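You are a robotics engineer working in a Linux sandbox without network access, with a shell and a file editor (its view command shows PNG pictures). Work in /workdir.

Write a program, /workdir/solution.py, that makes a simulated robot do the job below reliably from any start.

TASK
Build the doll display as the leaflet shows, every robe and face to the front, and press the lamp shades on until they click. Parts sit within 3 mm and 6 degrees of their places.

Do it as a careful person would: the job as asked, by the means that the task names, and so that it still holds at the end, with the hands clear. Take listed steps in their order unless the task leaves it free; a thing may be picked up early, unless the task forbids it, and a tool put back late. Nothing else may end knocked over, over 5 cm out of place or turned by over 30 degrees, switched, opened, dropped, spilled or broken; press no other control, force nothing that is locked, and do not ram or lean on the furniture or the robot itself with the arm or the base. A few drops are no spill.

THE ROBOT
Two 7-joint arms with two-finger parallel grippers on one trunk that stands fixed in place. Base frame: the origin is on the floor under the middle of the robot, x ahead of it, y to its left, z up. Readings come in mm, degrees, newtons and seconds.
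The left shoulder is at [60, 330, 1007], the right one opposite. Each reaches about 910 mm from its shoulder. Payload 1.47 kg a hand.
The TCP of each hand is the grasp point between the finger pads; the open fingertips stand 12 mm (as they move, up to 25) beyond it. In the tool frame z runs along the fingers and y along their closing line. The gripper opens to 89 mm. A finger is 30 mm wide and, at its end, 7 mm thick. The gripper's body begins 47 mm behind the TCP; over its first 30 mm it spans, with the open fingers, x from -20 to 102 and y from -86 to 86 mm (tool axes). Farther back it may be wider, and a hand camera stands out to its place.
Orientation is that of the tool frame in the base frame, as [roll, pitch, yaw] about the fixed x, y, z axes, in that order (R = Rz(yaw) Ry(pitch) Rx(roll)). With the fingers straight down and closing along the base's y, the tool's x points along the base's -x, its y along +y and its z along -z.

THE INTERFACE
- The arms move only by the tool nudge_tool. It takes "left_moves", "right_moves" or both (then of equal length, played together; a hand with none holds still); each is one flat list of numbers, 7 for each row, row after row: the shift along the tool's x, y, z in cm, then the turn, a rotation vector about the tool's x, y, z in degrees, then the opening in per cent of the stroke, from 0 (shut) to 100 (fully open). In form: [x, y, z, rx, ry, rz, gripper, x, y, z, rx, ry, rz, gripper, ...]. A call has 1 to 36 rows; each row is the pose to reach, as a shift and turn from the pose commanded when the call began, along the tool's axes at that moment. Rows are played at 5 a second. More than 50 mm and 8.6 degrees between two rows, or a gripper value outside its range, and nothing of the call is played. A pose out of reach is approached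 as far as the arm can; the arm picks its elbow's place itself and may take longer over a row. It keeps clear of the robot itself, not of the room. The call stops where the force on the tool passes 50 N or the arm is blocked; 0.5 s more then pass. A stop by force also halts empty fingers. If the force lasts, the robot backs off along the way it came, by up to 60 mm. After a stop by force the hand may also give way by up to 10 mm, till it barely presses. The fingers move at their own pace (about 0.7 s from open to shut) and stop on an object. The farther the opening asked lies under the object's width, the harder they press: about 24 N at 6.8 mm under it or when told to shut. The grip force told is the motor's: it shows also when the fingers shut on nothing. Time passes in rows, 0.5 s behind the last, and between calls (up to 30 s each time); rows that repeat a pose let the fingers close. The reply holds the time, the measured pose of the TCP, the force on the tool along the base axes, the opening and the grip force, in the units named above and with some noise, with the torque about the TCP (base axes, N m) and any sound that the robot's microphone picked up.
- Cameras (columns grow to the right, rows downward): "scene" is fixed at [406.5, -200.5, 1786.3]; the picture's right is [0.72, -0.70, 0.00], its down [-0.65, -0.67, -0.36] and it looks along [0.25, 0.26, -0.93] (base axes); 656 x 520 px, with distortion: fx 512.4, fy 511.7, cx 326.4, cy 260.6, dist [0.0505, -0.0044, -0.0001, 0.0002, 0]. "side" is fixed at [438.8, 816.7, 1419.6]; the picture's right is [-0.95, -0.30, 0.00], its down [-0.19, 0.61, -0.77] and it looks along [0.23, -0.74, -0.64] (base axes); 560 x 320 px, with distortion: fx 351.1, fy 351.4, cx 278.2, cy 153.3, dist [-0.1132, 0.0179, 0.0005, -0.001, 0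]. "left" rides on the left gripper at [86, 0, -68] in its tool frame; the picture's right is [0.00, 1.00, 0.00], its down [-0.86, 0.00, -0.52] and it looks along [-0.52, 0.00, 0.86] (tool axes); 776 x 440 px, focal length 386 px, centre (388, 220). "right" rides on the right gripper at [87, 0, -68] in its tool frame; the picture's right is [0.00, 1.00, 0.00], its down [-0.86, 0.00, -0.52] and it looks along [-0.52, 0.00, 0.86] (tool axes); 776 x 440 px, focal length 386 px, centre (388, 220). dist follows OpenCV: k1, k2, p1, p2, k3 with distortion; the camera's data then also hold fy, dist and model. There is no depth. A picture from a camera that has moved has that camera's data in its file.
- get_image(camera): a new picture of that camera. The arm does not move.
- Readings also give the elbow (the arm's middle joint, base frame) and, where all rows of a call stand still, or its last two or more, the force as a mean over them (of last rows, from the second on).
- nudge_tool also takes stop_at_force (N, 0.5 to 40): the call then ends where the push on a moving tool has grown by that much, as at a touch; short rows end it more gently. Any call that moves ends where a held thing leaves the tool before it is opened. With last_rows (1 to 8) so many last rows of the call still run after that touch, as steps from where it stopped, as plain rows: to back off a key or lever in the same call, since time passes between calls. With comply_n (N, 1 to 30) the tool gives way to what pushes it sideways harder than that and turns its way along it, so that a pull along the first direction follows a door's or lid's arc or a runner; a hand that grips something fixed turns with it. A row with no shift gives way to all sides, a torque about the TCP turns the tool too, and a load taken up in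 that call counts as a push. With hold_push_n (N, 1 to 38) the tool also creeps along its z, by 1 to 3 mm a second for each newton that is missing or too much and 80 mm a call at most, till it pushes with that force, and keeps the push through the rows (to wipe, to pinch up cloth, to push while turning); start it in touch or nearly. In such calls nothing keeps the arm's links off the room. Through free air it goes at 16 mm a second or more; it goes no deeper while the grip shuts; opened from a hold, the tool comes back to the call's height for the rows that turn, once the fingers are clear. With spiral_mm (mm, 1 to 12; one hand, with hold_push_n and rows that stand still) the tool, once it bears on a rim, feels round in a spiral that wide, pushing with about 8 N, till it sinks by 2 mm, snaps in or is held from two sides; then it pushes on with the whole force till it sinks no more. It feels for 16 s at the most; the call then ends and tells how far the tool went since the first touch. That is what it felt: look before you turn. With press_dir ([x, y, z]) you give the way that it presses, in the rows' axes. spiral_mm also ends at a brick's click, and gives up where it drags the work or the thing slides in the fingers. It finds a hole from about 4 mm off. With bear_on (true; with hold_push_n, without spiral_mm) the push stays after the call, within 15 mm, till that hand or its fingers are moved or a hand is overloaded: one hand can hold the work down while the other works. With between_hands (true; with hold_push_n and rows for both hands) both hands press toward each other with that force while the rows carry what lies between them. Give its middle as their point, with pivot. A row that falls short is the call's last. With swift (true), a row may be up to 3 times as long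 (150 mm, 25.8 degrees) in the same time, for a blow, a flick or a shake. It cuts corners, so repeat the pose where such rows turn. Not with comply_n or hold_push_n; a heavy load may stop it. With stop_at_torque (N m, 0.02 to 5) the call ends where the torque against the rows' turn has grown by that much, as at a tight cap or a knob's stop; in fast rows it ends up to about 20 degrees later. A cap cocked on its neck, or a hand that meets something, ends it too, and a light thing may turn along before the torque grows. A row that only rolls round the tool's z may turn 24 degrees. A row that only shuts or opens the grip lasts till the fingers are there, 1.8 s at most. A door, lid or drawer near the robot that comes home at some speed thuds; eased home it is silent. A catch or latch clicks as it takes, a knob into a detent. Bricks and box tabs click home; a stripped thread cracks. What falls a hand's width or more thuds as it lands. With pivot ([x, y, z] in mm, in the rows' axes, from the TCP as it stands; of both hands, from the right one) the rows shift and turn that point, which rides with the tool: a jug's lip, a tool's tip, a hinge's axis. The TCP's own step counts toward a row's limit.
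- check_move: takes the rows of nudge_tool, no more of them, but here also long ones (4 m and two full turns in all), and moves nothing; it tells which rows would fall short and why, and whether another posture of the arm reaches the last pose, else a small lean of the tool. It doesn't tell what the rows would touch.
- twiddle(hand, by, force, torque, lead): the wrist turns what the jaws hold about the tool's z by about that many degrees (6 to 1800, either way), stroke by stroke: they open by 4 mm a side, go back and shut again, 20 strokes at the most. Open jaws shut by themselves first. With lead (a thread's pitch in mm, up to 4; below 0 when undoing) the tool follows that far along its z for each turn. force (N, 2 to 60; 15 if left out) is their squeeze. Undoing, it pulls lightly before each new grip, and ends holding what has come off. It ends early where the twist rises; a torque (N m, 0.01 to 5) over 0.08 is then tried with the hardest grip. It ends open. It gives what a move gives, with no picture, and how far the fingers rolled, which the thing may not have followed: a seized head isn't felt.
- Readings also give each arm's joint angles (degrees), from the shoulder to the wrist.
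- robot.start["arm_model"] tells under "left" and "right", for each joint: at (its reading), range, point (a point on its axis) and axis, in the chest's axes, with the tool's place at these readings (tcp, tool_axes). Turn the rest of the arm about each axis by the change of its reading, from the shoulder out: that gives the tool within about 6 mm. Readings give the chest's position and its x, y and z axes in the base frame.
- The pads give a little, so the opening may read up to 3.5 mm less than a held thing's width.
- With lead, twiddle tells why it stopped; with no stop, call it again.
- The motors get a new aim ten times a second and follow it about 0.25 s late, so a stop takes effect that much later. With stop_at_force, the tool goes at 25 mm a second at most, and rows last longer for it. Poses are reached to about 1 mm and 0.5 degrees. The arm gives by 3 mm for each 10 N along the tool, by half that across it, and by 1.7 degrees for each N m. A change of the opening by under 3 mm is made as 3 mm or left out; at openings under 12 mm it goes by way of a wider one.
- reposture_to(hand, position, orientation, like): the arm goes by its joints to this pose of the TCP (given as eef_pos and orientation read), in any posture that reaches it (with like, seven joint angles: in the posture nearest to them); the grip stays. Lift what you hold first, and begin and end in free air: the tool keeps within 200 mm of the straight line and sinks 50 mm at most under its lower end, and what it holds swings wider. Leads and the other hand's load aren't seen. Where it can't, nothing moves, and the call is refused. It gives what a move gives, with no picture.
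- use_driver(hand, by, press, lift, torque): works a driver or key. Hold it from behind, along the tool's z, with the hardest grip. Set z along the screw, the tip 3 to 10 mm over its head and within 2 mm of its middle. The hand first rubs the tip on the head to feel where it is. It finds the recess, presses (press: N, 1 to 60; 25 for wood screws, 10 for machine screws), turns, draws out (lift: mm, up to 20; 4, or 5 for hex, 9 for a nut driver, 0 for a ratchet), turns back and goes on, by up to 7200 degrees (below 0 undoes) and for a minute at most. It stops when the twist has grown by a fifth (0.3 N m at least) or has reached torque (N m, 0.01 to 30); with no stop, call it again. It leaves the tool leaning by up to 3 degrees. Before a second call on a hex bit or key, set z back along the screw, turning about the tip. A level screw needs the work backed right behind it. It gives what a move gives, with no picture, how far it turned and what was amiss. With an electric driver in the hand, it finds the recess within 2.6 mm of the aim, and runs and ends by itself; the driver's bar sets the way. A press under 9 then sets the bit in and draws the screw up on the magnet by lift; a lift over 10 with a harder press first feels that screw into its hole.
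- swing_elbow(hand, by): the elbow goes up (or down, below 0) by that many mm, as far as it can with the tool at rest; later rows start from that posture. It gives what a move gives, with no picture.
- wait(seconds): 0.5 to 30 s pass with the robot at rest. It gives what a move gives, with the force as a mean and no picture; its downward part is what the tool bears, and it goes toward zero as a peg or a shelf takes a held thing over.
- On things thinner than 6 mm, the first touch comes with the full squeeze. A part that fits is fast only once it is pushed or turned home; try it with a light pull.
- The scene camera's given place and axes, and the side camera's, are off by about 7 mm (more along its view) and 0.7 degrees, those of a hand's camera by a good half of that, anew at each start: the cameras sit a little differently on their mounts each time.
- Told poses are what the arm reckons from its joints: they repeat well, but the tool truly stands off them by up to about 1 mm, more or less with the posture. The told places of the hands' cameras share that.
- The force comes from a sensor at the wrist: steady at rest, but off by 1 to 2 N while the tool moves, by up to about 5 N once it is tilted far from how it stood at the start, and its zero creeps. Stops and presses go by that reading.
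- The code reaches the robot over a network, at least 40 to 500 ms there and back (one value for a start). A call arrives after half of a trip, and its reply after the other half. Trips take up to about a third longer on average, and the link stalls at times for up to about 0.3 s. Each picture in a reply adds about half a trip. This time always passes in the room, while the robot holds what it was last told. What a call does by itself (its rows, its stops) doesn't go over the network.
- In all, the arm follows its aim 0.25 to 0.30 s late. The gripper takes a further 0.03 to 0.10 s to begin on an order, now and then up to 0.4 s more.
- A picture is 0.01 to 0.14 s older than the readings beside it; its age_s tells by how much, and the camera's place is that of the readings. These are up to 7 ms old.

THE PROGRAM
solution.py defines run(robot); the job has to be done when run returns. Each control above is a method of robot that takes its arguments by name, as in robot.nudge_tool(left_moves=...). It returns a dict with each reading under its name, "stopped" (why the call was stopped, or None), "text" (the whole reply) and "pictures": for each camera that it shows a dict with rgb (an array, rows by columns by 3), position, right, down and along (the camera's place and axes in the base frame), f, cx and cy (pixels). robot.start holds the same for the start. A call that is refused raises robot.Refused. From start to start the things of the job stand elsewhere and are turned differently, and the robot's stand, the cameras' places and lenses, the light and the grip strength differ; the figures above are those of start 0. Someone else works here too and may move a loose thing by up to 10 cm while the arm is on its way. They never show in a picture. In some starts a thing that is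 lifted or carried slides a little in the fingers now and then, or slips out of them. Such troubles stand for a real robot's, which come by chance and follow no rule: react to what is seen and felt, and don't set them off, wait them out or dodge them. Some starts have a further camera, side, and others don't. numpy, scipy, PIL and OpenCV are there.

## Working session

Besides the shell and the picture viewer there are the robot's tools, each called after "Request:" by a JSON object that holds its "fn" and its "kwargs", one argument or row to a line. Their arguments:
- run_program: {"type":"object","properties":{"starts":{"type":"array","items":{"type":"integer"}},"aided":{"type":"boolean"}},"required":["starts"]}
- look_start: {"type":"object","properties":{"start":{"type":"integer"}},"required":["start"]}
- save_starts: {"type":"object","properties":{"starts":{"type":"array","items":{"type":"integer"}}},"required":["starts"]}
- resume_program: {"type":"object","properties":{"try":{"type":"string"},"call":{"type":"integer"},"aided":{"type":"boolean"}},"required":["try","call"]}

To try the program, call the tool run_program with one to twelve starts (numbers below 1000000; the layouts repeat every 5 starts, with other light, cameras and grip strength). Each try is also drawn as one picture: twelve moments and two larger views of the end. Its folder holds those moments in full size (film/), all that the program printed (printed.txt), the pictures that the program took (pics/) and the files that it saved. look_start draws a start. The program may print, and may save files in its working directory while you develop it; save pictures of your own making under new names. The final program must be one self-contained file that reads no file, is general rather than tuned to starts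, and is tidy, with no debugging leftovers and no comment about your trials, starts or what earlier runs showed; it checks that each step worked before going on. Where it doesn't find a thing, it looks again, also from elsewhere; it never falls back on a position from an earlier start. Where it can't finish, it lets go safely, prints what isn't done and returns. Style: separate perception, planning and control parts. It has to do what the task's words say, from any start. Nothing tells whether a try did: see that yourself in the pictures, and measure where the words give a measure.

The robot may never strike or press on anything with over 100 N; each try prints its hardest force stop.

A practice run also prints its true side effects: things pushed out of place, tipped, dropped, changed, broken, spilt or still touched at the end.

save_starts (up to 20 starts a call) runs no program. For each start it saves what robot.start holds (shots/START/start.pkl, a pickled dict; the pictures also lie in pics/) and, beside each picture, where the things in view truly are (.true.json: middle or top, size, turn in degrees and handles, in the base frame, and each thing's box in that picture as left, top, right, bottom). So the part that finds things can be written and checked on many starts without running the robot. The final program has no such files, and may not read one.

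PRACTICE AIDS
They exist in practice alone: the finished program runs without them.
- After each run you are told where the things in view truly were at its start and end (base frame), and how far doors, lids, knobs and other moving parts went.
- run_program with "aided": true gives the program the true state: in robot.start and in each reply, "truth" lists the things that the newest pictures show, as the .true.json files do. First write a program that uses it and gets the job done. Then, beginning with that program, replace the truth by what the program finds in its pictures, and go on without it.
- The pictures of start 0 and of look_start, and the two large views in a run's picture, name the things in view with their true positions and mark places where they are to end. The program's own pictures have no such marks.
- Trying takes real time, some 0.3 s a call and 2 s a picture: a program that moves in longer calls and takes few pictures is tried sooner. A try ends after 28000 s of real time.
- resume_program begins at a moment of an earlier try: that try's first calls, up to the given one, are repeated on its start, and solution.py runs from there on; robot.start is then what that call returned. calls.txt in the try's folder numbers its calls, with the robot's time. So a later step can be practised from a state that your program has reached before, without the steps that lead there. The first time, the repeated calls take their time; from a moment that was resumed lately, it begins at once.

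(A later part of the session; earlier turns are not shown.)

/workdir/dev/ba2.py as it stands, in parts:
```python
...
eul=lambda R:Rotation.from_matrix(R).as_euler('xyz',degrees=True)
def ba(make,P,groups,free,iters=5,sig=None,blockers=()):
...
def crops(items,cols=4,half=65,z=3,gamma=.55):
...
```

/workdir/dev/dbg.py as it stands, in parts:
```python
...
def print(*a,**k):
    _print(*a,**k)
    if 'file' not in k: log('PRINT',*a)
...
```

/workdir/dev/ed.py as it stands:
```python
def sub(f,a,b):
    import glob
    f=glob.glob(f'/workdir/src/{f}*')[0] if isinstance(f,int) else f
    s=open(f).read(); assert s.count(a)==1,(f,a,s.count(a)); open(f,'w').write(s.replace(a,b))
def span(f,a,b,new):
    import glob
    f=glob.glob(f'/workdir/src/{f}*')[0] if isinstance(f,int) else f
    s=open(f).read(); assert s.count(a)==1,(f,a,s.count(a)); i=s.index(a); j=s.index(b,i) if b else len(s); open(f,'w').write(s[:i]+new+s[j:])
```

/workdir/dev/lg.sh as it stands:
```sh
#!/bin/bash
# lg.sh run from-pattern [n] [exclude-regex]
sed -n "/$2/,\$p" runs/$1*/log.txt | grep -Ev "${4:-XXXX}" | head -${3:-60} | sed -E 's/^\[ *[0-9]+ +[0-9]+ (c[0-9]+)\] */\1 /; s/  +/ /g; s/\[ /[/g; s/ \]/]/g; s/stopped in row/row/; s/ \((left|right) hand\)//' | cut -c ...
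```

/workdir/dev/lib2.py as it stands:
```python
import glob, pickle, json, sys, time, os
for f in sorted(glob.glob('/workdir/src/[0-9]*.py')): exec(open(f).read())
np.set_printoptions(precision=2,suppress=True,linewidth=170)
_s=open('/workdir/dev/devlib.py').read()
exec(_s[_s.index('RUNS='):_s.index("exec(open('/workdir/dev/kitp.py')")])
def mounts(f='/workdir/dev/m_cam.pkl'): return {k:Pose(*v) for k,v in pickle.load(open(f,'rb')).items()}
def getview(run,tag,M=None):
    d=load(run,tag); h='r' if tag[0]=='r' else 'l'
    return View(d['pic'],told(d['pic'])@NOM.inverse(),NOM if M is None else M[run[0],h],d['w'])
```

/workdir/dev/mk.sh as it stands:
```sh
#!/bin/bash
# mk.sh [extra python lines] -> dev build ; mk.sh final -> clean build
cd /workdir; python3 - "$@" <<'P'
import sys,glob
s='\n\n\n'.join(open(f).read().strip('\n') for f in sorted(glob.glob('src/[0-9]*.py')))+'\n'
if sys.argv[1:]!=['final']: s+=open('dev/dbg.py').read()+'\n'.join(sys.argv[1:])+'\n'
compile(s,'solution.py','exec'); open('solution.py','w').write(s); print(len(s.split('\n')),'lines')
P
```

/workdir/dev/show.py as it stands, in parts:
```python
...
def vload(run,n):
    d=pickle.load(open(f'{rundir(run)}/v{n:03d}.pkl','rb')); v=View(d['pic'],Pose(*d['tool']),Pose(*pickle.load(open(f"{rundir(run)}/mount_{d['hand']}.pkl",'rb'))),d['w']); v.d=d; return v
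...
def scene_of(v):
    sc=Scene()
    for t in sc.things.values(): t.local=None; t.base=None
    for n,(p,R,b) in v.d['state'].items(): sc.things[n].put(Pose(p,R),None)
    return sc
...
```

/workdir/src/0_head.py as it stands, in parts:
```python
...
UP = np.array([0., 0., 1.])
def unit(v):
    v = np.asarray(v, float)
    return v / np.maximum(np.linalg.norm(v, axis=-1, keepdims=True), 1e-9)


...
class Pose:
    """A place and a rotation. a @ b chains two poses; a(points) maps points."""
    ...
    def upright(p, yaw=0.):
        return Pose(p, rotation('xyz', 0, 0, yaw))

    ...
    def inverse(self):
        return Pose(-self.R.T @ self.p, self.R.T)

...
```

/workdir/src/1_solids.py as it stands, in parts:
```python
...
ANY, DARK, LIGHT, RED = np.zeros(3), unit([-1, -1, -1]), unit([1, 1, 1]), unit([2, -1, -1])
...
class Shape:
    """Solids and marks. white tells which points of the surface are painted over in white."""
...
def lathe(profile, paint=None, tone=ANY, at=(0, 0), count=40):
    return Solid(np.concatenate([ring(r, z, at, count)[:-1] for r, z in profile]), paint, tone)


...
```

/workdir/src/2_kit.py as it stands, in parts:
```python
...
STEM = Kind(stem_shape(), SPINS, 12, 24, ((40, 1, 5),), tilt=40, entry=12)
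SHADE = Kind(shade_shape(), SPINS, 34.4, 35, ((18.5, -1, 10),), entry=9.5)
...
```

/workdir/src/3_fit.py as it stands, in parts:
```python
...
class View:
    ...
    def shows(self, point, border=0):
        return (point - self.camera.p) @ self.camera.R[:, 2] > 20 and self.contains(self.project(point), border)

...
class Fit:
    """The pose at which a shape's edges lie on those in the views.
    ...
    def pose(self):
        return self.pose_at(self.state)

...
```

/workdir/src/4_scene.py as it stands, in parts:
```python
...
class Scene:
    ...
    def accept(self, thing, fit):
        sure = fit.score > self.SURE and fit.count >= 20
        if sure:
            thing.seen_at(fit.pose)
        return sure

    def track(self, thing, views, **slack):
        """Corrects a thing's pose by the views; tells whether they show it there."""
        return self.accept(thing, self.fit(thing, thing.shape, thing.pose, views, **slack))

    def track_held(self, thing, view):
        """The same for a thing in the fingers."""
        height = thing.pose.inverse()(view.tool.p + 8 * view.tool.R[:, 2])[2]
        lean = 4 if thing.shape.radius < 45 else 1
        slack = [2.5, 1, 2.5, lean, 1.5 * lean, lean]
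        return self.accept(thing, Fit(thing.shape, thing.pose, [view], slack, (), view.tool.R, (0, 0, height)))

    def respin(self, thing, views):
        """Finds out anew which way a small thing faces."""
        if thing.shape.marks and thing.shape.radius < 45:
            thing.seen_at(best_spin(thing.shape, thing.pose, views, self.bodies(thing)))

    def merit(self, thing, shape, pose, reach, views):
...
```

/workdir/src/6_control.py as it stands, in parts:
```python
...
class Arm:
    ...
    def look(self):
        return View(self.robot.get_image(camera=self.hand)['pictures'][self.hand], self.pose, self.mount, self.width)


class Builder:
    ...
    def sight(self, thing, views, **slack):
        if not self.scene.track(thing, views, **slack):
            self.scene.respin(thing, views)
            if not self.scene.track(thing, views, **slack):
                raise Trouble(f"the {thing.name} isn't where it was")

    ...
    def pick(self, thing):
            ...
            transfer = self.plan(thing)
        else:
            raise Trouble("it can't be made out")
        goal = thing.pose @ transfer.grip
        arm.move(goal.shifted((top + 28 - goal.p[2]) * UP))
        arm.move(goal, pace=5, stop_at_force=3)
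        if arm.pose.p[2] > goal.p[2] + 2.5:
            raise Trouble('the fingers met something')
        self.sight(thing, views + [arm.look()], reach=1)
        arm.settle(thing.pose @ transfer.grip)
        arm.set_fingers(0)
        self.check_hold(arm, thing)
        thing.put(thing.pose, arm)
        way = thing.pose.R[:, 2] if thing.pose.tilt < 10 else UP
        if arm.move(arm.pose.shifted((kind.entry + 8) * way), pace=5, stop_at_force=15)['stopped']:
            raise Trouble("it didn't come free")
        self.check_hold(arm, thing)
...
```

```bash
cd /workdir && cat dev/ed.py && python3 - <<'E'
exec(open('dev/ed.py').read())
span(4,'    def track_held(','    def respin(','''    def track_held(self, thing, view):
        """The same for a thing in the fingers. It may have slid or turned in them, but the simplest account is preferred."""
        pivot = thing.pose.inverse()(view.tool.p + 8 * view.tool.R[:, 2]) * UP
        lean = 4 if thing.shape.radius < 45 else 1
        fits = {}
        for slid, turned in itertools.product((0.1, 1), repeat=2):
            slack = np.r_[slid * np.array([2.5, 1, 2.5]), turned * lean * np.array([1, 1.5, 1])]
            fit = Fit(thing.shape, thing.pose, [view], slack, (), view.tool.R, pivot)
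            fits[fit] = fit.score - 0.03 * (slid + turned)
        return self.accept(thing, max(fits, key=fits.get))

''')
sub(6,"self.sight(thing, views + [arm.look()], reach=1)","self.scene.track(thing, [arm.look()], reach=1, rise=0.3)")
E
dev/mk.sh "ONLY=['crowned','stem','shade','left leaf','right leaf']" "RESUME=('015',202)" "VERBOSE=True"
```

```text
def sub(f,a,b):
    import glob
    f=glob.glob(f'/workdir/src/{f}*')[0] if isinstance(f,int) else f
    s=open(f).read(); assert s.count(a)==1,(f,a,s.count(a)); open(f,'w').write(s.replace(a,b))
def span(f,a,b,new):
    import glob
    f=glob.glob(f'/workdir/src/{f}*')[0] if isinstance(f,int) else f
    s=open(f).read(); assert s.count(a)==1,(f,a,s.count(a)); i=s.index(a); j=s.index(b,i) if b else len(s); open(f,'w').write(s[:i]+new+s[j:])
1629 lines
```

Request:
{"fn": "resume_program", "kwargs": {
  "try": "015_start1",
  "call": 202,
  "aided": true
}}

```text
start 1: the program ran to its end; ended at 926 s after 519 calls; force stops 0; side effects: doll shade1 is still touched; picture: runs/016_start1/film.png
truly, at the start (base frame, mm): black dais middle [729.0, 48.0, 755.0], turned -88.0 degrees; red step middle [563.0, 41.0, 765.0], turned -97.0 degrees; gold screen leaf middle [702.0, 354.0, 823.0], turned 4.0 degrees; gold screen leaf middle [705.0, 309.0, 823.0], turned 4.0 degrees; gold screen leaf middle [709.0, 256.0, 823.0], turned 4.0 degrees; blue doll body middle [822.0, -155.0, 763.0], turned -72.0 degrees; tall-hatted doll head middle [694.0, -243.0, 779.0], turned -94.0 degrees; purple doll body middle [614.0, -245.0, 763.0], turned -119.0 degrees; crowned doll head middle [691.0, -187.0, 773.0], turned -76.0 degrees; pink doll body middle [814.0, -265.0, 760.0], turned -77.0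 degrees; bare doll head middle [748.0, -268.0, 771.0], turned -103.0 degrees; yellow doll body middle [558.0, -162.0, 760.0], turned -117.0 degrees; bare doll head middle [741.0, -156.0, 771.0], turned -67.0 degrees; green doll body middle [624.0, -327.0, 760.0], turned -97.0 degrees; bare doll head middle [745.0, -212.0, 771.0], turned -85.0 degrees; black lamp stem middle [568.0, 281.0, 785.0], turned -109.0 degrees
truly, at the end (base frame, mm): black dais middle [729.0, 48.0, 755.0], turned -87.0 degrees; red step middle [755.0, 50.0, 785.0], turned -88.0 degrees; gold screen leaf middle [702.0, 355.0, 823.0], turned 4.0 degrees; gold screen leaf middle [705.0, 310.0, 823.0], turned 4.0 degrees; gold screen leaf middle [710.0, 253.0, 823.0], turned 4.0 degrees; blue doll body middle [754.0, 92.0, 823.0], turned -87.0 degrees; tall-hatted doll head middle [754.0, 92.0, 863.0], turned -88.0 degrees; purple doll body middle [757.0, 8.0, 823.0], turned -87.0 degrees; crowned doll head middle [757.0, 7.0, 856.0], turned -88.0 degrees; pink doll body middle [814.0, -265.0, 760.0], turned -77.0 degrees; bare doll head middle [748.0, -268.0, 771.0], turned -103.0 degrees; yellow doll body middle [558.0, -162.0, 760.0], turned -117.0 degrees; bare doll head middle [741.0, -156.0, 771.0], turned -67.0 degrees; green doll body middle [624.0, -327.0, 760.0], turned -97.0 degrees; bare doll head middle [745.0, -212.0, 771.0], turned -85.0 degrees; black lamp stem middle [750.0, 160.0, 823.0], turned -134.0 degrees
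left shade: the left stem isn't where it was
left shade: the left stem isn't where it was
left shade: the left stem isn't where it was
left shade: the left stem isn't where it was
Not done: left shade
```

```bash
cd /workdir && W=170 dev/lg.sh 016 "===== crowned" 22; echo; W=190 dev/lg.sh 016 "===== right stem" 75 "nudge . [0-9]+ \{\}|stop_at_force': (3|15)"
```

```text
c203 ===== crowned head
c203 plan crowned head right (12,45) (3,45) purple body [757.3 7.4 831.] 2.5 grip [-6.5 0. 46.2] [180. -45. 0.]
c205 nudge r 16 {} [685.3 -188.9 838.1] F [0.2 -0.5 -0.2] [16 30 -4 123 -4 -19 5] w35.5 
c206 look 1 r [685.3 -188.9 838.1] (12,45) w35.5 ag59
c206 fit crowned head [1] OK 0.79/104 d [0.5 -0.9 -0.2] [-0. 0. 1.9] at [691.6 -187.9 748.2] [-0. 0. 14.1] TRUE d[-0.6 0.9] foot 748 yaw 14 tilt 0
c207 nudge r 2 {} [685.3 -189.1 825.4] F [0.3 -0.4 -0.2] [12 32 -1 123 -7 -20 5] w35.5 
c208 nudge r 8 {'stop_at_force': 3} [685.1 -188.8 794.5] F [0.2 -0.3 -0.1] [12 37 -1 121 -7 -24 5] w35.5 
c209 look 2 r [685.1 -188.8 794.5] (14,45) w35.5 ag70
c209 fit crowned head [2] OK 0.76/130 d [-0.1 1.2 -0.6] [-0. 0. 0.2] at [691.5 -186.7 747.8] [-0. 0. 14.3] TRUE d[-0.5 -0.3] foot 748 yaw 14 tilt 0
c210 nudge r 2 {} [684.9 -188.5 794.5] F [0.3 0. -0.2] [12 37 -2 122 -7 -24 5] w35.5 
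c211 nudge r 2 {} [685.8 -188. 794.5] F [0.3 -0.2 -0.1] [13 37 -2 121 -7 -24 5] w35.5 
c212 nudge r 2 {} [685. -188.8 794.6] F [0.5 -0.4 -0.4] [12 37 -1 121 -6 -24 5] w35.5 
c213 nudge r 3 {} [685. -188.8 794.7] F [0.4 -0.2 -0.3] [12 37 -1 121 -6 -24 5] w25.2 
c213 fingers 0 w25.2 [685. -188.8 794.7] F [0.4 -0.2 -0.3]
c214 nudge r 6 {'stop_at_force': 15} [684.8 -188.3 818.1] F [0.2 -0.2 -0.3] [12 33 -1 122 -7 -21 5] w25.2 
c215 look 3 r [684.8 -188.3 818.1] (14,45) w25.2 ag64
c215 fit crowned head held [3] OK 0.87/133 d [-0.7 -0.1 -0.3] [0.4 0.6 -0.] at [690.7 -186.3 771.5] [0.4 0.6 14.2] TRUE d[0. -0.6] foot 771 yaw 14 tilt 0
c217 nudge r 11 {} [710.4 5.3 898.3] F [0.2 -0.3 -0.3] [68 47 -45 96 19 9 23] w25.2 
c218 look 4 r [710.4 5.3 898.3] (2,45) w25.2 ag96
c218 fit crowned head held [4] OK 0.81/127 d [-0.5 0. -0.3] [0.2 0.5 0.] at [716.5 5.6 851.4] [-0. 0.7 2.7] TRUE d[0.2 -0.6] foot 851 yaw 3 tilt 1
c218 fit purple body [4] OK 0.89/167 d [-0.3 -0.3 0.3] [-0. 0. 0.3] at [757. 7.1 800.3] [-0. 0. 2.6] TRUE d[-0. -0.1] foot 800 yaw 3 tilt 0
c220 nudge r 4 {} [750.3 5.9 905.6] F [0.2 -0.4 -0.4] [61 51 -43 86 19 12 23] w25.2 

c229 ===== right stem
c229 plan right stem right (-1,40) (12,40) step [758.3 -61.2 788.] -6.4 grip [-19. -6.2 48.3] [180. -40. 18.]
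c232 repo [529.4 228.3 990.2] [83 43 -39 72 -10 49 64] [83 43 -39 72 -9 48 64]
c235 look 7 r [529.1 228.3 856.7] (-1,40) w32.6 ag86
c235 fit right stem [7] OK 0.75/52 d [0.8 -0.7 0.5] [0. -0. 0.] at [550. 227.4 750.5] [0. -0. -19.1] 
c238 look 8 r [530.1 227.7 798.3] (-1,40) w32.6 ag89
c238 fit right stem [8] OK 0.79/92 d [0.1 0.4 -0.2] [-0. 0. 0.1] at [550.2 227.8 749.8] [-0. 0. -19.] 
c242 fingers 0 w11.8 [530. 227.9 798.4] F [0.4 -0.2 0.]
c244 look 9 r [530.1 227.9 818.2] (-1,40) w11.8 ag88
c244 fit right stem held [9] OK 0.60/70 d [-0.4 0.1 0.] [0.1 0.3 0.] at [549.8 227.9 769.8] [0.1 0.3 -19.] 
c247 look 10 r [700. -74.6 859.9] (12,40) w11.8 ag61
c247 fit right stem held [10] OK 0.80/98 d [-3. 0.9 0.8] [0.4 2.9 -0.3] at [716.3 -69.3 812.3] [0.7 3.2 -6.8] 
c247 fit step [10] OK 0.94/119 d [1.8 0.5 -0.1] [0. -0. 0.] at [755.1 49.1 759.9] [0. -0. 2.7] TRUE d[-0.1 0.9] foot 760 yaw 3 tilt 0
c250 look 11 r [741.2 -64.9 858.6] (12,43) w11.8 ag67
c250 fit right stem held [11] OK 0.82/100 d [-0.1 -0. -0.1] [-0. 0.1 0.] at [760.2 -60.5 811.9] [-0.1 -0.2 -6.5] 
c250 fit step [10, 11] OK 0.91/204 d [0.4 0. -0.3] [0. 0.1 -0.1] at [755.5 49.1 759.7] [0. 0.1 2.6] TRUE d[-0.5 0.9] foot 760 yaw 3 tilt 0
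c250 insert right stem goal [741.6 -65.3 834.8]
c255 nudge r 19 {'stop_at_force': 7} [741.7 -64.8 848.2] F [0.2 -0.7 0.8] [34 42 -16 98 -18 -1 31] w11.8 row 8: FORCE; the commanded pose now lies on the row's line, as far along as the tool
c256 inserted, tool-goal [-0.7 0.3 21.] F [0.3 -0.2 -0.4]
c259 look 12 r [703. -74.7 859.2] (12,43) w11.8 ag61
c259 fit right stem held [12] OK 0.80/97 d [-0.1 -0. -0.] [-0. 0.1 0.] at [721.4 -70.2 812.2] [-0.1 0.5 -6.5] 
c259 fit step [12] OK 0.96/114 d [-0.9 0.2 -0.3] [0. -0. 0.2] at [754.6 49.3 759.7] [0. -0. 2.7] TRUE d[0.4 0.7] foot 760 yaw 3 tilt 0
c262 look 13 r [740.7 -61.7 859.2] (4,43) w11.8 ag79
c262 fit right stem held [13] OK 0.88/107 d [-0. 0. -0.] [-0. 0. -0.] at [760.1 -60.1 812.5] [-0.1 -0.2 -15.] 
c262 fit step [12, 13] OK 0.77/108 d [0.8 0. -0.8] [0. 0. -0.3] at [755.4 49.3 759.2] [0. 0. 2.4] TRUE d[-0.4 0.7] foot 760 yaw 3 tilt 0
c262 insert right stem goal [740.7 -62.1 834.8]
c267 nudge r 20 {'stop_at_force': 7} [739.8 -62. 848.2] F [0. -0.3 0.9] [46 44 -29 97 -13 2 42] w11.8 row 8: FORCE; the commanded pose now lies on the row's line, as far along as the tool go
c268 inserted, tool-goal [-0.8 -0. 20.8] F [0.4 -0.3 -0.1]
c271 look 14 r [700.9 -65.5 858.9] (3,43) w11.8 ag75
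c271 fit right stem held [14] OK 0.89/109 d [-0.1 -0. -0.2] [-0.1 0.1 -0.] at [719.7 -63.9 811.8] [-0.1 0.7 -15.4] 
c271 fit step [14] OK 0.97/116 d [-0.4 -0.5 -0.3] [0. -0. 0.3] at [755. 48.9 759.7] [0. -0. 2.7] TRUE d[0. 1.1] foot 760 yaw 3 tilt 0
c274 look 15 r [741.6 -65. 859.3] (12,44) w11.8 ag68
c274 fit right stem held [15] OK 0.80/98 d [-0.1 -0. -0.1] [-0. 0.1 -0.] at [760.6 -60.6 812.3] [-0.1 -0.2 -6.7] 
c274 fit step [14, 15] OK 0.70/157 d [1. 0.2 0.4] [0. 0. -0.2] at [756. 49. 760.4] [0. 0. 2.5] TRUE d[-1. 1.] foot 760 yaw 3 tilt 0
c274 insert right stem goal [743.1 -65.4 835.]
c279 nudge r 20 {'stop_at_force': 7} [743.6 -65.1 848.3] F [0.3 -0.2 0.4] [34 42 -17 98 -17 -2 31] w11.8 row 9: FORCE; the commanded pose now lies on the row's line, as far along as the tool
c280 inserted, tool-goal [0.1 -0. 20.9] F [0.5 -0.2 -0.3]
c283 look 16 r [702.9 -74.6 858.9] (12,43) w11.8 ag61
c283 fit right stem held [16] OK 0.80/96 d [-0.2 -0. -0.1] [-0.1 0.4 -0.] at [721.4 -70. 811.7] [-0. 0.6 -6.5] 
c283 fit step [16] OK 0.95/111 d [-1.1 0.1 -0.3] [0. -0. 0.1] at [754.9 49.2 759.7] [0. -0. 2.6] TRUE d[0.1 0.8] foot 760 yaw 3 tilt 0
c286 look 17 r [741. -66.3 858.9] (12,44) w11.8 ag68
c286 fit right stem held [17] OK 0.80/96 d [-0.2 -0. -0.1] [-0. 0.2 0.] at [759.8 -61.8 811.8] [-0.1 0.1 -6.7] 
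c286 fit step [16, 17] OK 0.72/158 d [0.9 0.1 0.5] [0. 0. -0.2] at [755.8 49.3 760.5] [0. 0. 2.5] TRUE d[-0.8 0.7] foot 760 yaw 3 tilt 0
c286 insert right stem goal [741.2 -60.9 835.]
c291 nudge r 19 {'stop_at_force': 7} [740.8 -60.2 848.] F [-0.4 -0.4 1.1] [46 45 -29 97 -12 1 41] w11.8 row 8: FORCE; the commanded pose now lies on the row's line, as far along as the tool 
c292 inserted, tool-goal [-0.3 0.4 20.8] F [0. -0.1 -0.1]
c295 look 18 r [701.6 -65.5 858.5] (3,44) w11.8 ag76
c295 fit right stem held [18] OK 0.84/101 d [-0.2 0. -0.1] [-0. 0.2 -0.] at [720.6 -63.8 811.3] [0. 0.5 -15.4] 
c295 fit step [18] OK 0.97/113 d [-0.7 0.1 -0.4] [0. -0. 0.2] at [755.1 49.5 759.6] [0. -0. 2.6] TRUE d[-0.1 0.5] foot 760 yaw 3 tilt 0
c298 look 19 r [740.6 -62.1 859.6] (3,44) w11.8 ag80
c298 fit right stem held [19] OK 0.82/99 d [-0.3 -0. -0.1] [-0.1 0.3 0.2] at [759.6 -60.8 812.4] [-0.4 0.3 -15.2] 
c298 fit step [18, 19] OK 0.91/185 d [0.1 -0.1 -0.4] [-0. 0.1 -0.] at [755.3 49.4 759.6] [-0. 0.1 2.6] TRUE d[-0.3 0.6] foot 760 yaw 3 tilt 0
c298 insert right stem goal [739.8 -62. 835.]
c303 nudge r 19 {'stop_at_force': 7} [739.8 -62.1 847.6] F [-0.3 -0.3 1.] [47 45 -30 98 -12 0 41] w11.8 row 8: FORCE; the commanded pose now lies on the row's line, as far along as the tool 
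c304 inserted, tool-goal [0.5 0.4 20.7] F [0.2 -0.2 -0.4]
c307 look 20 r [700.4 -65.3 858.8] (3,44) w11.8 ag78
c307 fit right stem held [20] OK 0.78/93 d [-0.1 -0. -0.] [-0.1 0.2 0.] at [719.6 -63.9 811.7] [-0.1 0.2 -15.5] 
c307 fit step [20] OK 0.97/113 d [-0.2 0.1 -0.3] [0. -0. 0.] at [755.1 49.5 759.7] [0. -0. 2.6] TRUE d[-0.1 0.5] foot 760 yaw 3 tilt 0
c310 look 21 r [741.4 -62.5 858.6] (3,45) w11.8 ag80
c310 fit right stem held [21] OK 0.80/96 d [-0.1 -0. -0.1] [-0. 0.1 -0.] at [760.8 -60.7 811.6] [0.2 0. -15.1] 
c310 fit step [20, 21] OK 0.87/160 d [0.5 -0. -0.2] [0. 0. -0.1] at [755.6 49.5 759.8] [0. 0. 2.6] TRUE d[-0.6 0.5] foot 760 yaw 3 tilt 0
c310 insert right stem goal [741.1 -63.1 835.]
c315 nudge r 20 {'stop_at_force': 7} [741.2 -63.4 847.9] F [-0.2 -0.3 0.9] [47 45 -30 98 -12 0 41] w11.8 row 9: FORCE; the commanded pose now lies on the row's line, as far along as the tool
c316 inserted, tool-goal [-0.8 0.3 20.6] F [0.5 -0.2 -0.3]
c319 look 22 r [701.3 -64.9 859.1] (3,44) w11.8 ag78
c319 fit right stem held [22] OK 0.76/91 d [-0.2 -0. 0.] [-0.2 0.4 -0.] at [720.2 -63.5 812.] [-0.3 0.7 -15.7] 
c319 fit step [22] OK 0.98/115 d [-0.6 -0. -0.1] [-0. -0. 0.] at [755. 49.5 759.9] [-0. -0. 2.6] TRUE d[0. 0.5] foot 760 yaw 3 tilt 0
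c322 look 23 r [740.3 -62.3 858.2] (3,45) w11.8 ag80
c322 fit right stem held [23] OK 0.81/97 d [-0.1 -0. -0.] [-0. 0.1 -0.] at [759.9 -60.6 811.4] [0.1 -0.1 -15.3] 
c322 fit step [22, 23] OK 0.75/138 d [0.6 0.1 0.2] [0. 0. -0.1] at [755.6 49.6 760.2] [0. 0. 2.5] TRUE d[-0.6 0.4] foot 760 yaw 3 tilt 0
c322 insert right stem goal [743.1 -61.8 834.9]
c327 nudge r 19 {'stop_at_force': 7} [743. -61.4 847.6] F [-0.1 -0.3 1.] [49 46 -32 97 -11 0 42] w11.8 row 8: FORCE; the commanded pose now lies on the row's line, as far along as the tool g
c328 inserted, tool-goal [0.1 0.2 20.3] F [0.2 0.1 -0.1]
c331 look 24 r [701.1 -65.6 858.9] (3,45) w11.8 ag78
c331 fit right stem held [24] OK 0.78/94 d [-0. 0. 0.] [0. 0. -0.] at [720.6 -63.9 812.] [0.2 0.1 -15.3] 
```

```bash
cd /workdir && OMP_NUM_THREADS=1 python3 dev/show.py 016 7:stem,8:stem,9:stem,10:stem,11:stem,19:stem 1 3; grep -E "=====|PLACED|PRINT|inserted" runs/016*/log.txt | cut -c1-120 | tail -22
```

```text
[ 230  388 c280]   inserted, tool-goal [ 0.1 -0.  20.9] F [ 0.5 -0.2 -0.3]
[ 240  400 c292]   inserted, tool-goal [-0.3  0.4 20.8] F [ 0.  -0.1 -0.1]
[ 251  413 c304]   inserted, tool-goal [ 0.5  0.4 20.7] F [ 0.2 -0.2 -0.4]
[ 261  425 c316]   inserted, tool-goal [-0.8  0.3 20.6] F [ 0.5 -0.2 -0.3]
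[ 272  438 c328]   inserted, tool-goal [ 0.1  0.2 20.3] F [ 0.2  0.1 -0.1]
[ 284  450 c340]   inserted, tool-goal [ 0.5  0.6 20.3] F [ 0.2 -0.2 -0.3]
[ 296  464 c352]   inserted, tool-goal [-0.1  0.6 17.8] F [ 0.3 -0.1 -0.1]
[ 309  477 c363]   inserted, tool-goal [0.1 0.1 0.1] F [-0.2  0.2  0.7]
[ 312  480 c366]   PLACED right stem seated True turn 0.0
[ 312  480 c366] ===== left stem
[ 338  518 c394]   inserted, tool-goal [ 0.1  0.3 20.1] F [1.1 0.8 0. ]
[ 348  530 c406]   inserted, tool-goal [-0.5  0.  20.4] F [ 1.1  0.9 -0.5]
[ 360  543 c418]   inserted, tool-goal [-0.4 -0.8 20.2] F [ 1.2  1.  -0.3]
[ 371  555 c430]   inserted, tool-goal [-0.6 -0.5 20.6] F [ 1.1  1.  -0.5]
[ 385  568 c441]   inserted, tool-goal [-0.4 -0.6  0.6] F [ 0.9 -0.4  0.5]
[ 388  572 c444]   PLACED left stem seated True turn 0.0
[ 388  572 c444] ===== left shade
[ 408  601 c466] PRINT left shade: the left stem isn't where it was
[ 490  683 c530] PRINT left shade: the left stem isn't where it was
[ 564  761 c595] PRINT left shade: the left stem isn't where it was
[ 642  844 c661] PRINT left shade: the left stem isn't where it was
[ 717  907 c718] PRINT Not done: left shade
```

View /tmp/a.png

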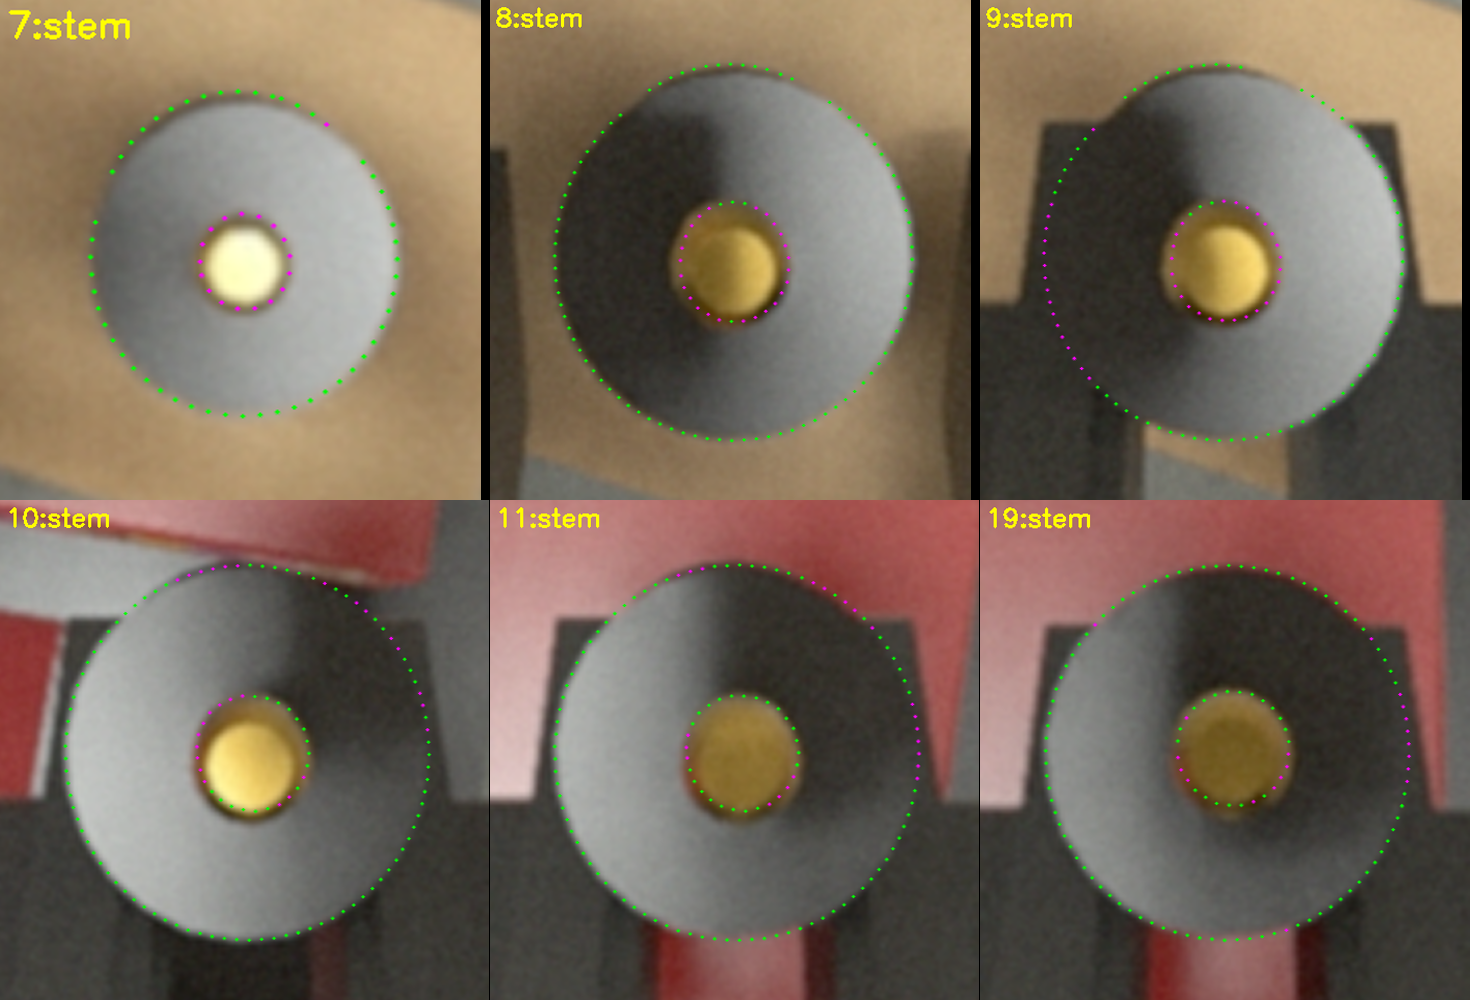

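```bash
cd /workdir && W=170 dev/lg.sh 016 "===== left shade" 22 "nudge . [0-9]+ \{\}|stop_at_force': (3|15)"; cat dev/ba2.py | head -70
```

```text
c444 ===== left shade
c444 plan left shade right (1,45) (30,45) left stem [749.6 159.3 850.6] 119.5 grip [0. 6.1 31.7] [-180. -45. -90.]
c447 repo [450.4 399.2 1080.5] [-6 -31 -4 134 1 58 -11] [-6 -31 -4 134 1 57 -11]
c448 repo [755.4 -362.4 990.1] [-13 20 11 107 0 6 -5] [-12 20 10 107 1 6 -6]
c451 look 45 r [756.3 -363.8 814.7] (1,45) w43.7 ag70
c451 fit left shade [45] OK 0.90/148 d [0.6 0.3 0.8] [0. 0. 1.3] at [762.3 -362.5 740.8] [0. 0. 92.4] 
c454 look 46 r [756.5 -363.1 771.2] (2,45) w43.7 ag77
c454 fit left shade [46] OK 0.82/192 d [-0.3 -0.3 0.2] [0. 0. -0.5] at [762. -362.8 740.2] [0. 0. 92.] 
c458 fingers 0 w34.8 [756.1 -362.5 771.5] F [0.1 -0.2 -0.1]
c460 look 47 r [756.1 -362.6 788.9] (2,46) w34.8 ag75
c460 fit left shade held [47] OK 0.93/191 d [-0.1 0.6 -0.] [0.5 -0.3 -0.8] at [761.9 -362.3 757.4] [0.5 -0.3 91.1] 
c463 look 48 r [708.6 136. 897.7] (30,46) w34.8 ag81
c463 fit left shade held [48] OK 0.82/170 d [-0.1 -0. 0.1] [-0.1 -0.2 -0.] at [713.6 139. 866.3] [0.3 -0.4 119.8] 
c463 fit left stem [48] OK 0.87/52 d [1. 0.6 -0.6] [-0. -0. 0.1] at [750.6 159.9 787.4] [-0. -0. 2.7] TRUE d[-0.6 0.1] foot 787 yaw -44 tilt 0
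c466 look 49 r [745.6 157. 903.1] (30,46) w34.8 ag73
c466 fit left shade held [49] OK 0.80/165 d [-0. 0. 0.] [-0. -0.1 -0.] at [750.8 159.9 871.8] [-0. -0.1 119.6] 
c466 fit left stem [48, 49] FAIL 0.00/0 d [0. 0. 0.] [0. 0. 0.] at [750.6 159.9 788.] [0. 0. 2.7] TRUE d[-0.6 0.1] foot 787 yaw -44 tilt 0
c466 fit left stem [48, 49] FAIL 0.00/0 d [0. 0. 0.] [0. 0. 0.] at [750.6 159.9 788.] [0. 0. 2.7] TRUE d[-0.6 0.1] foot 787 yaw -44 tilt 0
c466 PRINT left shade: the left stem isn't where it was
c469 SWING WITH LOAD
c469 repo [450. -399.3 1080.2] [-6 -31 -4 134 1 58 -11] [-6 -32 -4 134 1 57 -11]
c473 look 50 l [551.2 398.2 1029.7] (0,31) w88.8 ag95
# generic shape BA: groups = [(views, pose, slack6)], make(params)->Shape
__name__='x'
exec(open('/workdir/dev/show.py').read())
eul=lambda R:Rotation.from_matrix(R).as_euler('xyz',degrees=True)
def ba(make,P,groups,free,iters=5,sig=None,blockers=()):
    P=dict(P); P0=dict(P); sig=sig or {}
    for it in range(iters):
        shape=make(P); var={k:make({**P,k:P[k]+1e-2}) for k in free}
        H=np.diag([1/sig.get(k,1.)**2 for k in free]); g=-np.array([(P[k]-P0[k])/sig.get(k,1.)**2 for k in free]); sc=[]; out=[]
        for G in groups:
            f=Fit(G['make'](P) if 'make' in G else shape,G['pose'],G['views'],G['slack'],G.get('blockers',()),G['pose'].R,G.get('pivot',(0,0,0))); G['fit']=f; sc.append(f.score)
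            ols,S=f.linearise(2.)
            if not ols: continue
            st=np.concatenate([o.edge_strength(p,6) for o,p in ols]); off,st=nearest_edges(st,6,2.)
            w=st**2/(st**2+100)/(1+(off/1.2)**2)**2
            J=[]
            for k in free:
                vs=G['make']({**P,k:P[k]+1e-2}) if 'make' in G else var[k]; col=[]
                for o,p in ols:
                    a,b,s=o.rows[:,0].astype(int),o.rows[:,1].astype(int),o.rows[:,2:3]
                    q=vs.points[a]*(1-s)+vs.points[b]*s
                    col.append((np.sum(o.view.project(p(q))*o.normals,1)-o.across(p))/1e-2)
                J.append(np.concatenate(col))
            J=np.array(J).T; A=S.T@(w[:,None]*S)+np.eye(6); B=S.T@(w[:,None]*J); Ai=np.linalg.inv(A)
            H=H+J.T@(w[:,None]*J)-B.T@Ai@B; g=g+J.T@(w*off)-B.T@Ai@(S.T@(w*off)-f.state)
        d=np.linalg.solve(H,g)
        for k,x in zip(free,d): P[k]+=x
    print('score %.2f'%np.mean(sc),{k:round(float(P[k]),2) for k in free}); return P
def crops(items,cols=4,half=65,z=3,gamma=.55):
    ims=[]
    for v,shape,P in items:
        c=v.project(P(shape.centre)).astype(int); x0,y0=np.clip(c[0]-half,0,776-2*half),np.clip(c[1]-half,0,440-2*half)
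        crop=(255*(v.rgb[y0:y0+2*half,x0:x0+2*half]/255)**gamma).astype(np.uint8)
        im=cv2.resize(crop[...,::-1],None,fx=z,fy=z,interpolation=cv2.INTER_CUBIC); ims.append(im)
        o=Outline(shape,P,v,(),3)
        if len(o.points):
            off,st=nearest_edges(o.edge_strength(P,6),6,1.)
            for q,ok in zip(v.project(P(o.points)),(abs(off)<1)&(st>4)): cv2.circle(im,tuple(np.rint((q-(x0,y0)+.5)*z-.5).astype(int).tolist()),1,(0,255,0) if ok else (255,0,255),-1)
    while len(ims)%cols: ims.append(0*ims[0])
    cv2.imwrite('/tmp/a.png',np.vstack([np.hstack(ims[i:i+cols]) for i in range(0,len(ims),cols)]))
def truth(v,key,near):
    T=v.d['truth']; T=T['things'] if isinstance(T,dict) else T
    t=min([t for t in T if key in t['name']],key=lambda t:np.linalg.norm(np.array(t['centre'][:2])-near[:2]))
    return Pose.upright((*t['centre'][:2],t['foot_top_z'][0]),wrap(t['yaw']+90)),t['tilt']
_PP=pickle.load(open('/workdir/dev/poses.pkl','rb')); _M=mounts()
def oldpose(run,key):
    v=_PP[run,key]; return Pose(*[x for x in v if isinstance(x,np.ndarray)][:2])
def oldviews(run,key,shape,count=5,far=330):
    P=oldpose(run,key); vs=[getview(run,t,_M) for t in tags(run,'[rl]??')]
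    return [v for v in Scene.best_views(shape,P,vs,count) if np.linalg.norm(v.camera.p-P.p)<far],P
```

```bash
cd /workdir && cat > dev/b7.py <<'E'
exec(open('/workdir/dev/ba2.py').read())
def make(P):
    return Shape([lathe([(2.8, 0), (4.2, 3), (4.2, 13)], 'black', count=16),
                  lathe([(P['fr'], 13), (P['fr'], P['fz']), (P['sr'], 19)], 'black', DARK),
                  lathe([(P['sr'], 19), (P['sr'], 55)], 'black', count=24),
                  lathe([(P['sr'], P['cz']), (P['dr'], P['dz0']), (P['dr'], P['dz'])], 'black'),
                  lathe([(P['pr'], P['dz']), (P['pr2'], P['pz1']), (P['pr3'], 72)], 'gold', unit([1, 0.7, -0.5]), count=24)])
P=dict(fr=11.85,fz=16.3,sr=5.8,cz=55,dr=9.85,dz0=60.4,dz=62.6,pr=3.1,pr2=3.1,pz1=69.6,pr3=2.3)
F=fits('016'); G=[]; items=[]
for nm,ns,p,R,s in F:
    if 'stem' in nm and len(ns)==1 and s>.3:
        v=vload('016',ns[0]); held=v.width<15
        if held and ns[0]%4: continue
        pose=Pose.upright(p-[0,0,.6]) if not held else Pose(p,R)
        sc=scene_of(v)
        G.append(dict(views=[v],pose=pose,slack=[1,1,.5,.1,.1,.1] if not held else [1,1,1,3,3,.1],pivot=(0,0,0) if not held else (0,0,60),n=ns[0],held=held,blockers=[b for n,t in sc.things.items() if t.known and t.kind is not STEM and t.kind is not SHADE for b in [(t.shape,t.pose)]]))
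for n in range(50,62):
    v=vload('016',n); sc=scene_of(v)
    for nm in ('left stem','right stem'):
        t=sc.things[nm]
        if v.shows(t.pose(t.shape.centre),30) and np.linalg.norm(v.camera.p-t.pose.p)<400:
            G.append(dict(views=[v],pose=Pose.upright((*t.pose.p[:2],787)),slack=[1.5,1.5,.3,.1,.1,.1],n=n,held=False,blockers=[b for n,t in sc.things.items() if t.known and t.kind is not STEM and t.kind is not SHADE for b in [(t.shape,t.pose)]]))
P=ba(make,P,G,list(P),4)
for g in G: print(g['n'],g['held'],'%.2f'%g['fit'].score,g['fit'].pose.p.round(1),eul(g['fit'].pose.R).round(1))
crops([(g['views'][0],make(P),g['fit'].pose) for g in G if not g['held']][:15],5,half=55)
E
OMP_NUM_THREADS=1 python3 dev/b7.py
```

```text
score 0.83 {'fr': 11.8, 'fz': 15.96, 'sr': 5.53, 'cz': 54.96, 'dr': 9.83, 'dz0': 61.32, 'dz': 62.92, 'pr': 2.91, 'pr2': 3.03, 'pz1': 68.86, 'pr3': 2.49}
7 False 0.75 [550.  227.4 750. ] [ 0. -0.  0.]
8 False 0.80 [550.2 227.8 749.4] [-0.  0.  0.]
12 True 0.75 [723.2 -70.4 811.7] [-0.1 -1.2 -6.5]
16 True 0.81 [722.7 -69.8 811.2] [ 0.3 -0.7 -6.5]
20 True 0.83 [722.3 -63.5 811.6] [  0.9  -2.1 -15.6]
24 True 0.82 [723.1 -63.6 812. ] [  1.1  -2.1 -15.4]
28 True 0.80 [721.2 -63.6 812.3] [  0.6  -1.3 -15.7]
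30 False 0.73 [760.3 -60.6 787.7] [ 0.  0. -0.]
31 False 0.74 [567.9 281.1 750. ] [-0.  0. -0.]
32 False 0.83 [568.1 281.  749.7] [-0. -0. -0.]
36 True 0.84 [712.  167.6 812.5] [  1.5  -0.2 -42.2]
40 True 0.86 [712.7 167.8 812.4] [  1.6  -0.9 -43. ]
44 False 0.77 [749.8 159.5 788.2] [ 0.  0. -0.]
48 False 0.81 [750.7 159.9 786.7] [-0. -0. -0.]
63 False 0.80 [750.7 160.1 786.9] [-0. -0.  0.]
78 False 0.82 [750.7 159.8 786.6] [-0. -0. -0.]
93 False 0.83 [751.1 159.9 786.7] [-0. -0.  0.]
54 False 0.86 [750.2 160.  787. ] [0. 0. 0.]
54 False 1.00 [759.6 -59.7 787. ] [ 0. -0. -0.]
55 False 0.98 [749.7 160.3 787. ] [-0. -0.  0.]
55 False 0.91 [759.3 -59.1 786.9] [-0. -0.  0.]
60 False 0.84 [759.2 -60.5 787. ] [-0. -0.  0.]
61 False 0.94 [759.4 -60.5 787. ] [ 0. -0.  0.]
```

View /tmp/a.png

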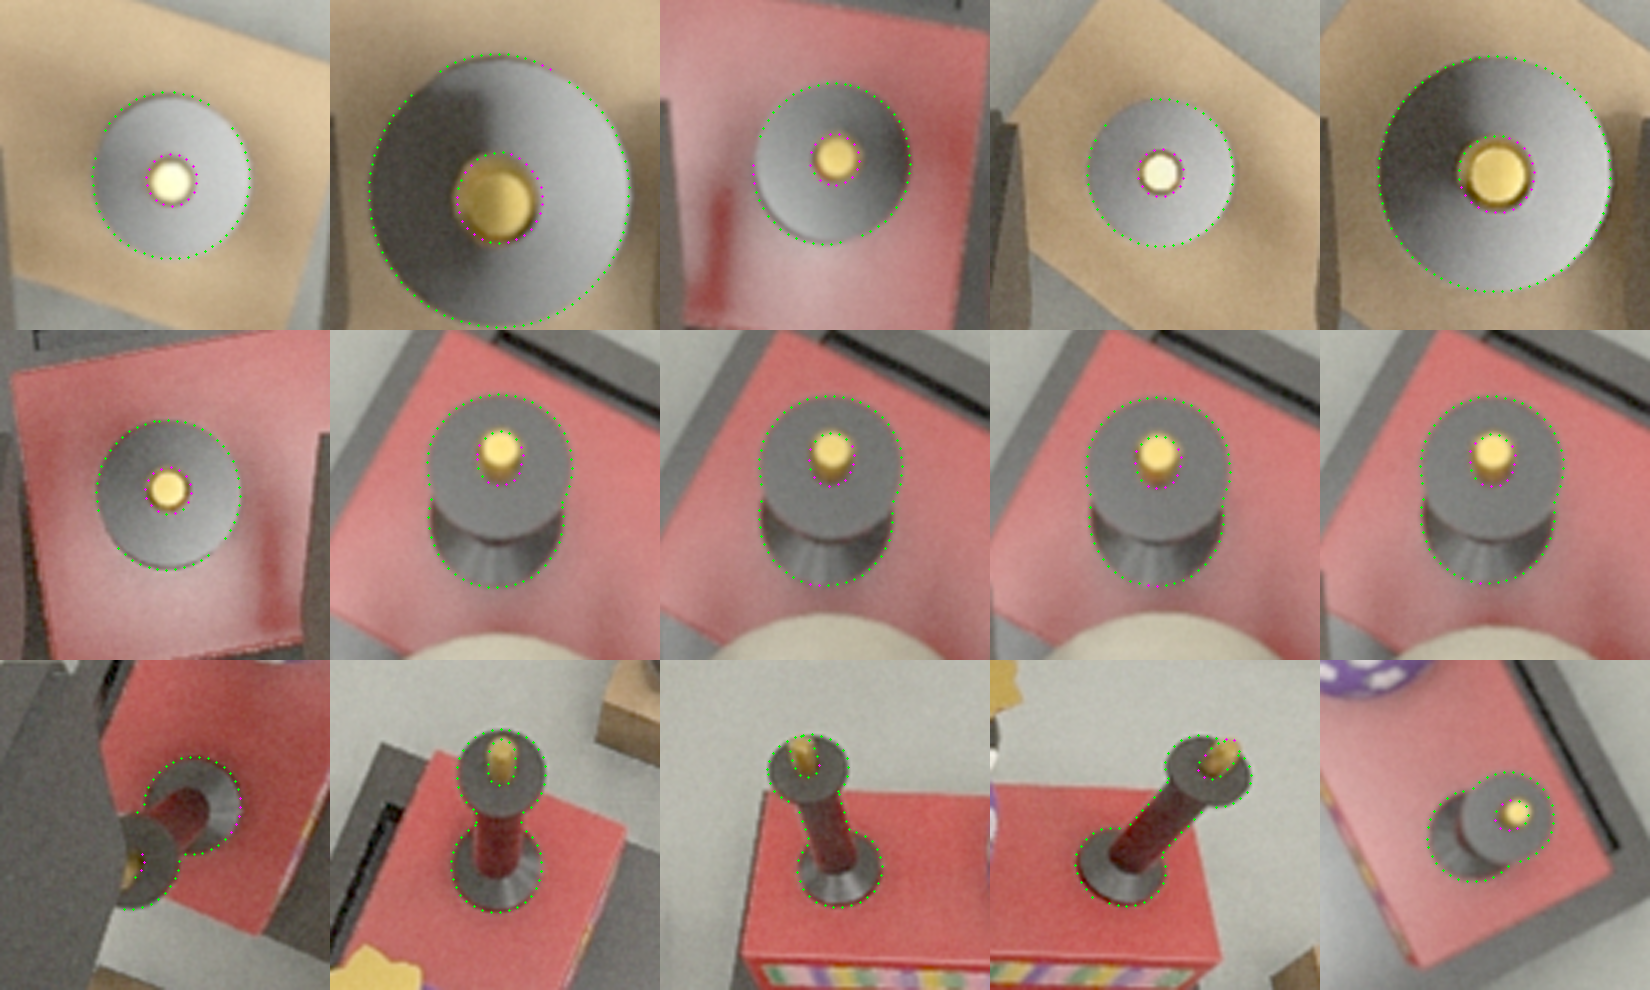

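```bash
cd /workdir && sed -i "s/'gold', unit(\[1, 0.7, -0.5\]), count=24)\])/'gold', None, count=24)],[Mark(ring(P['pr3'],P['pz'],count=16),UP,LIGHT)])/; s/pr3=2.3)/pr3=2.1,pz=72)/; s/^crops.*//; s/P=ba(make,P,G,list(P),4)/P=ba(make,P,G,['fr','fz','sr','dr','dz0','dz','pr3','pz'],4)/" dev/b7.py && OMP_NUM_THREADS=1 python3 dev/b7.py | head -14
```

```text
score 0.90 {'fr': 11.83, 'fz': 15.58, 'sr': 5.54, 'dr': 9.87, 'dz0': 61.1, 'dz': 62.44, 'pr3': 2.11, 'pz': 72.69}
7 False 1.00 [550.  227.4 750. ] [-0. -0.  0.]
8 False 0.96 [550.1 227.8 749.4] [-0.  0. -0.]
12 True 0.85 [724.1 -70.5 811.9] [-0.  -2.1 -6.5]
16 True 0.72 [720.5 -66.9 811.4] [ 2.8  1.7 -6.5]
20 True 0.65 [719.6 -60.9 811.7] [  2.7   0.9 -15.5]
24 True 0.69 [718.  -64.4 812.1] [ -0.9   2.4 -15.4]
28 True 0.62 [716.6 -63.4 812.4] [ -0.4   2.9 -15.7]
30 False 0.95 [760.3 -60.6 787.7] [ 0.  0. -0.]
31 False 1.00 [567.9 281.1 750. ] [-0.  0. -0.]
32 False 1.00 [568.1 281.  749.7] [-0.  0. -0.]
36 True 0.71 [707.6 166.7 812.7] [ -1.8   2.3 -42.3]
40 True 0.79 [708.5 165.9 812.7] [ -2.4   0.8 -43. ]
44 False 1.00 [749.8 159.5 788.1] [ 0.  0. -0.]
```

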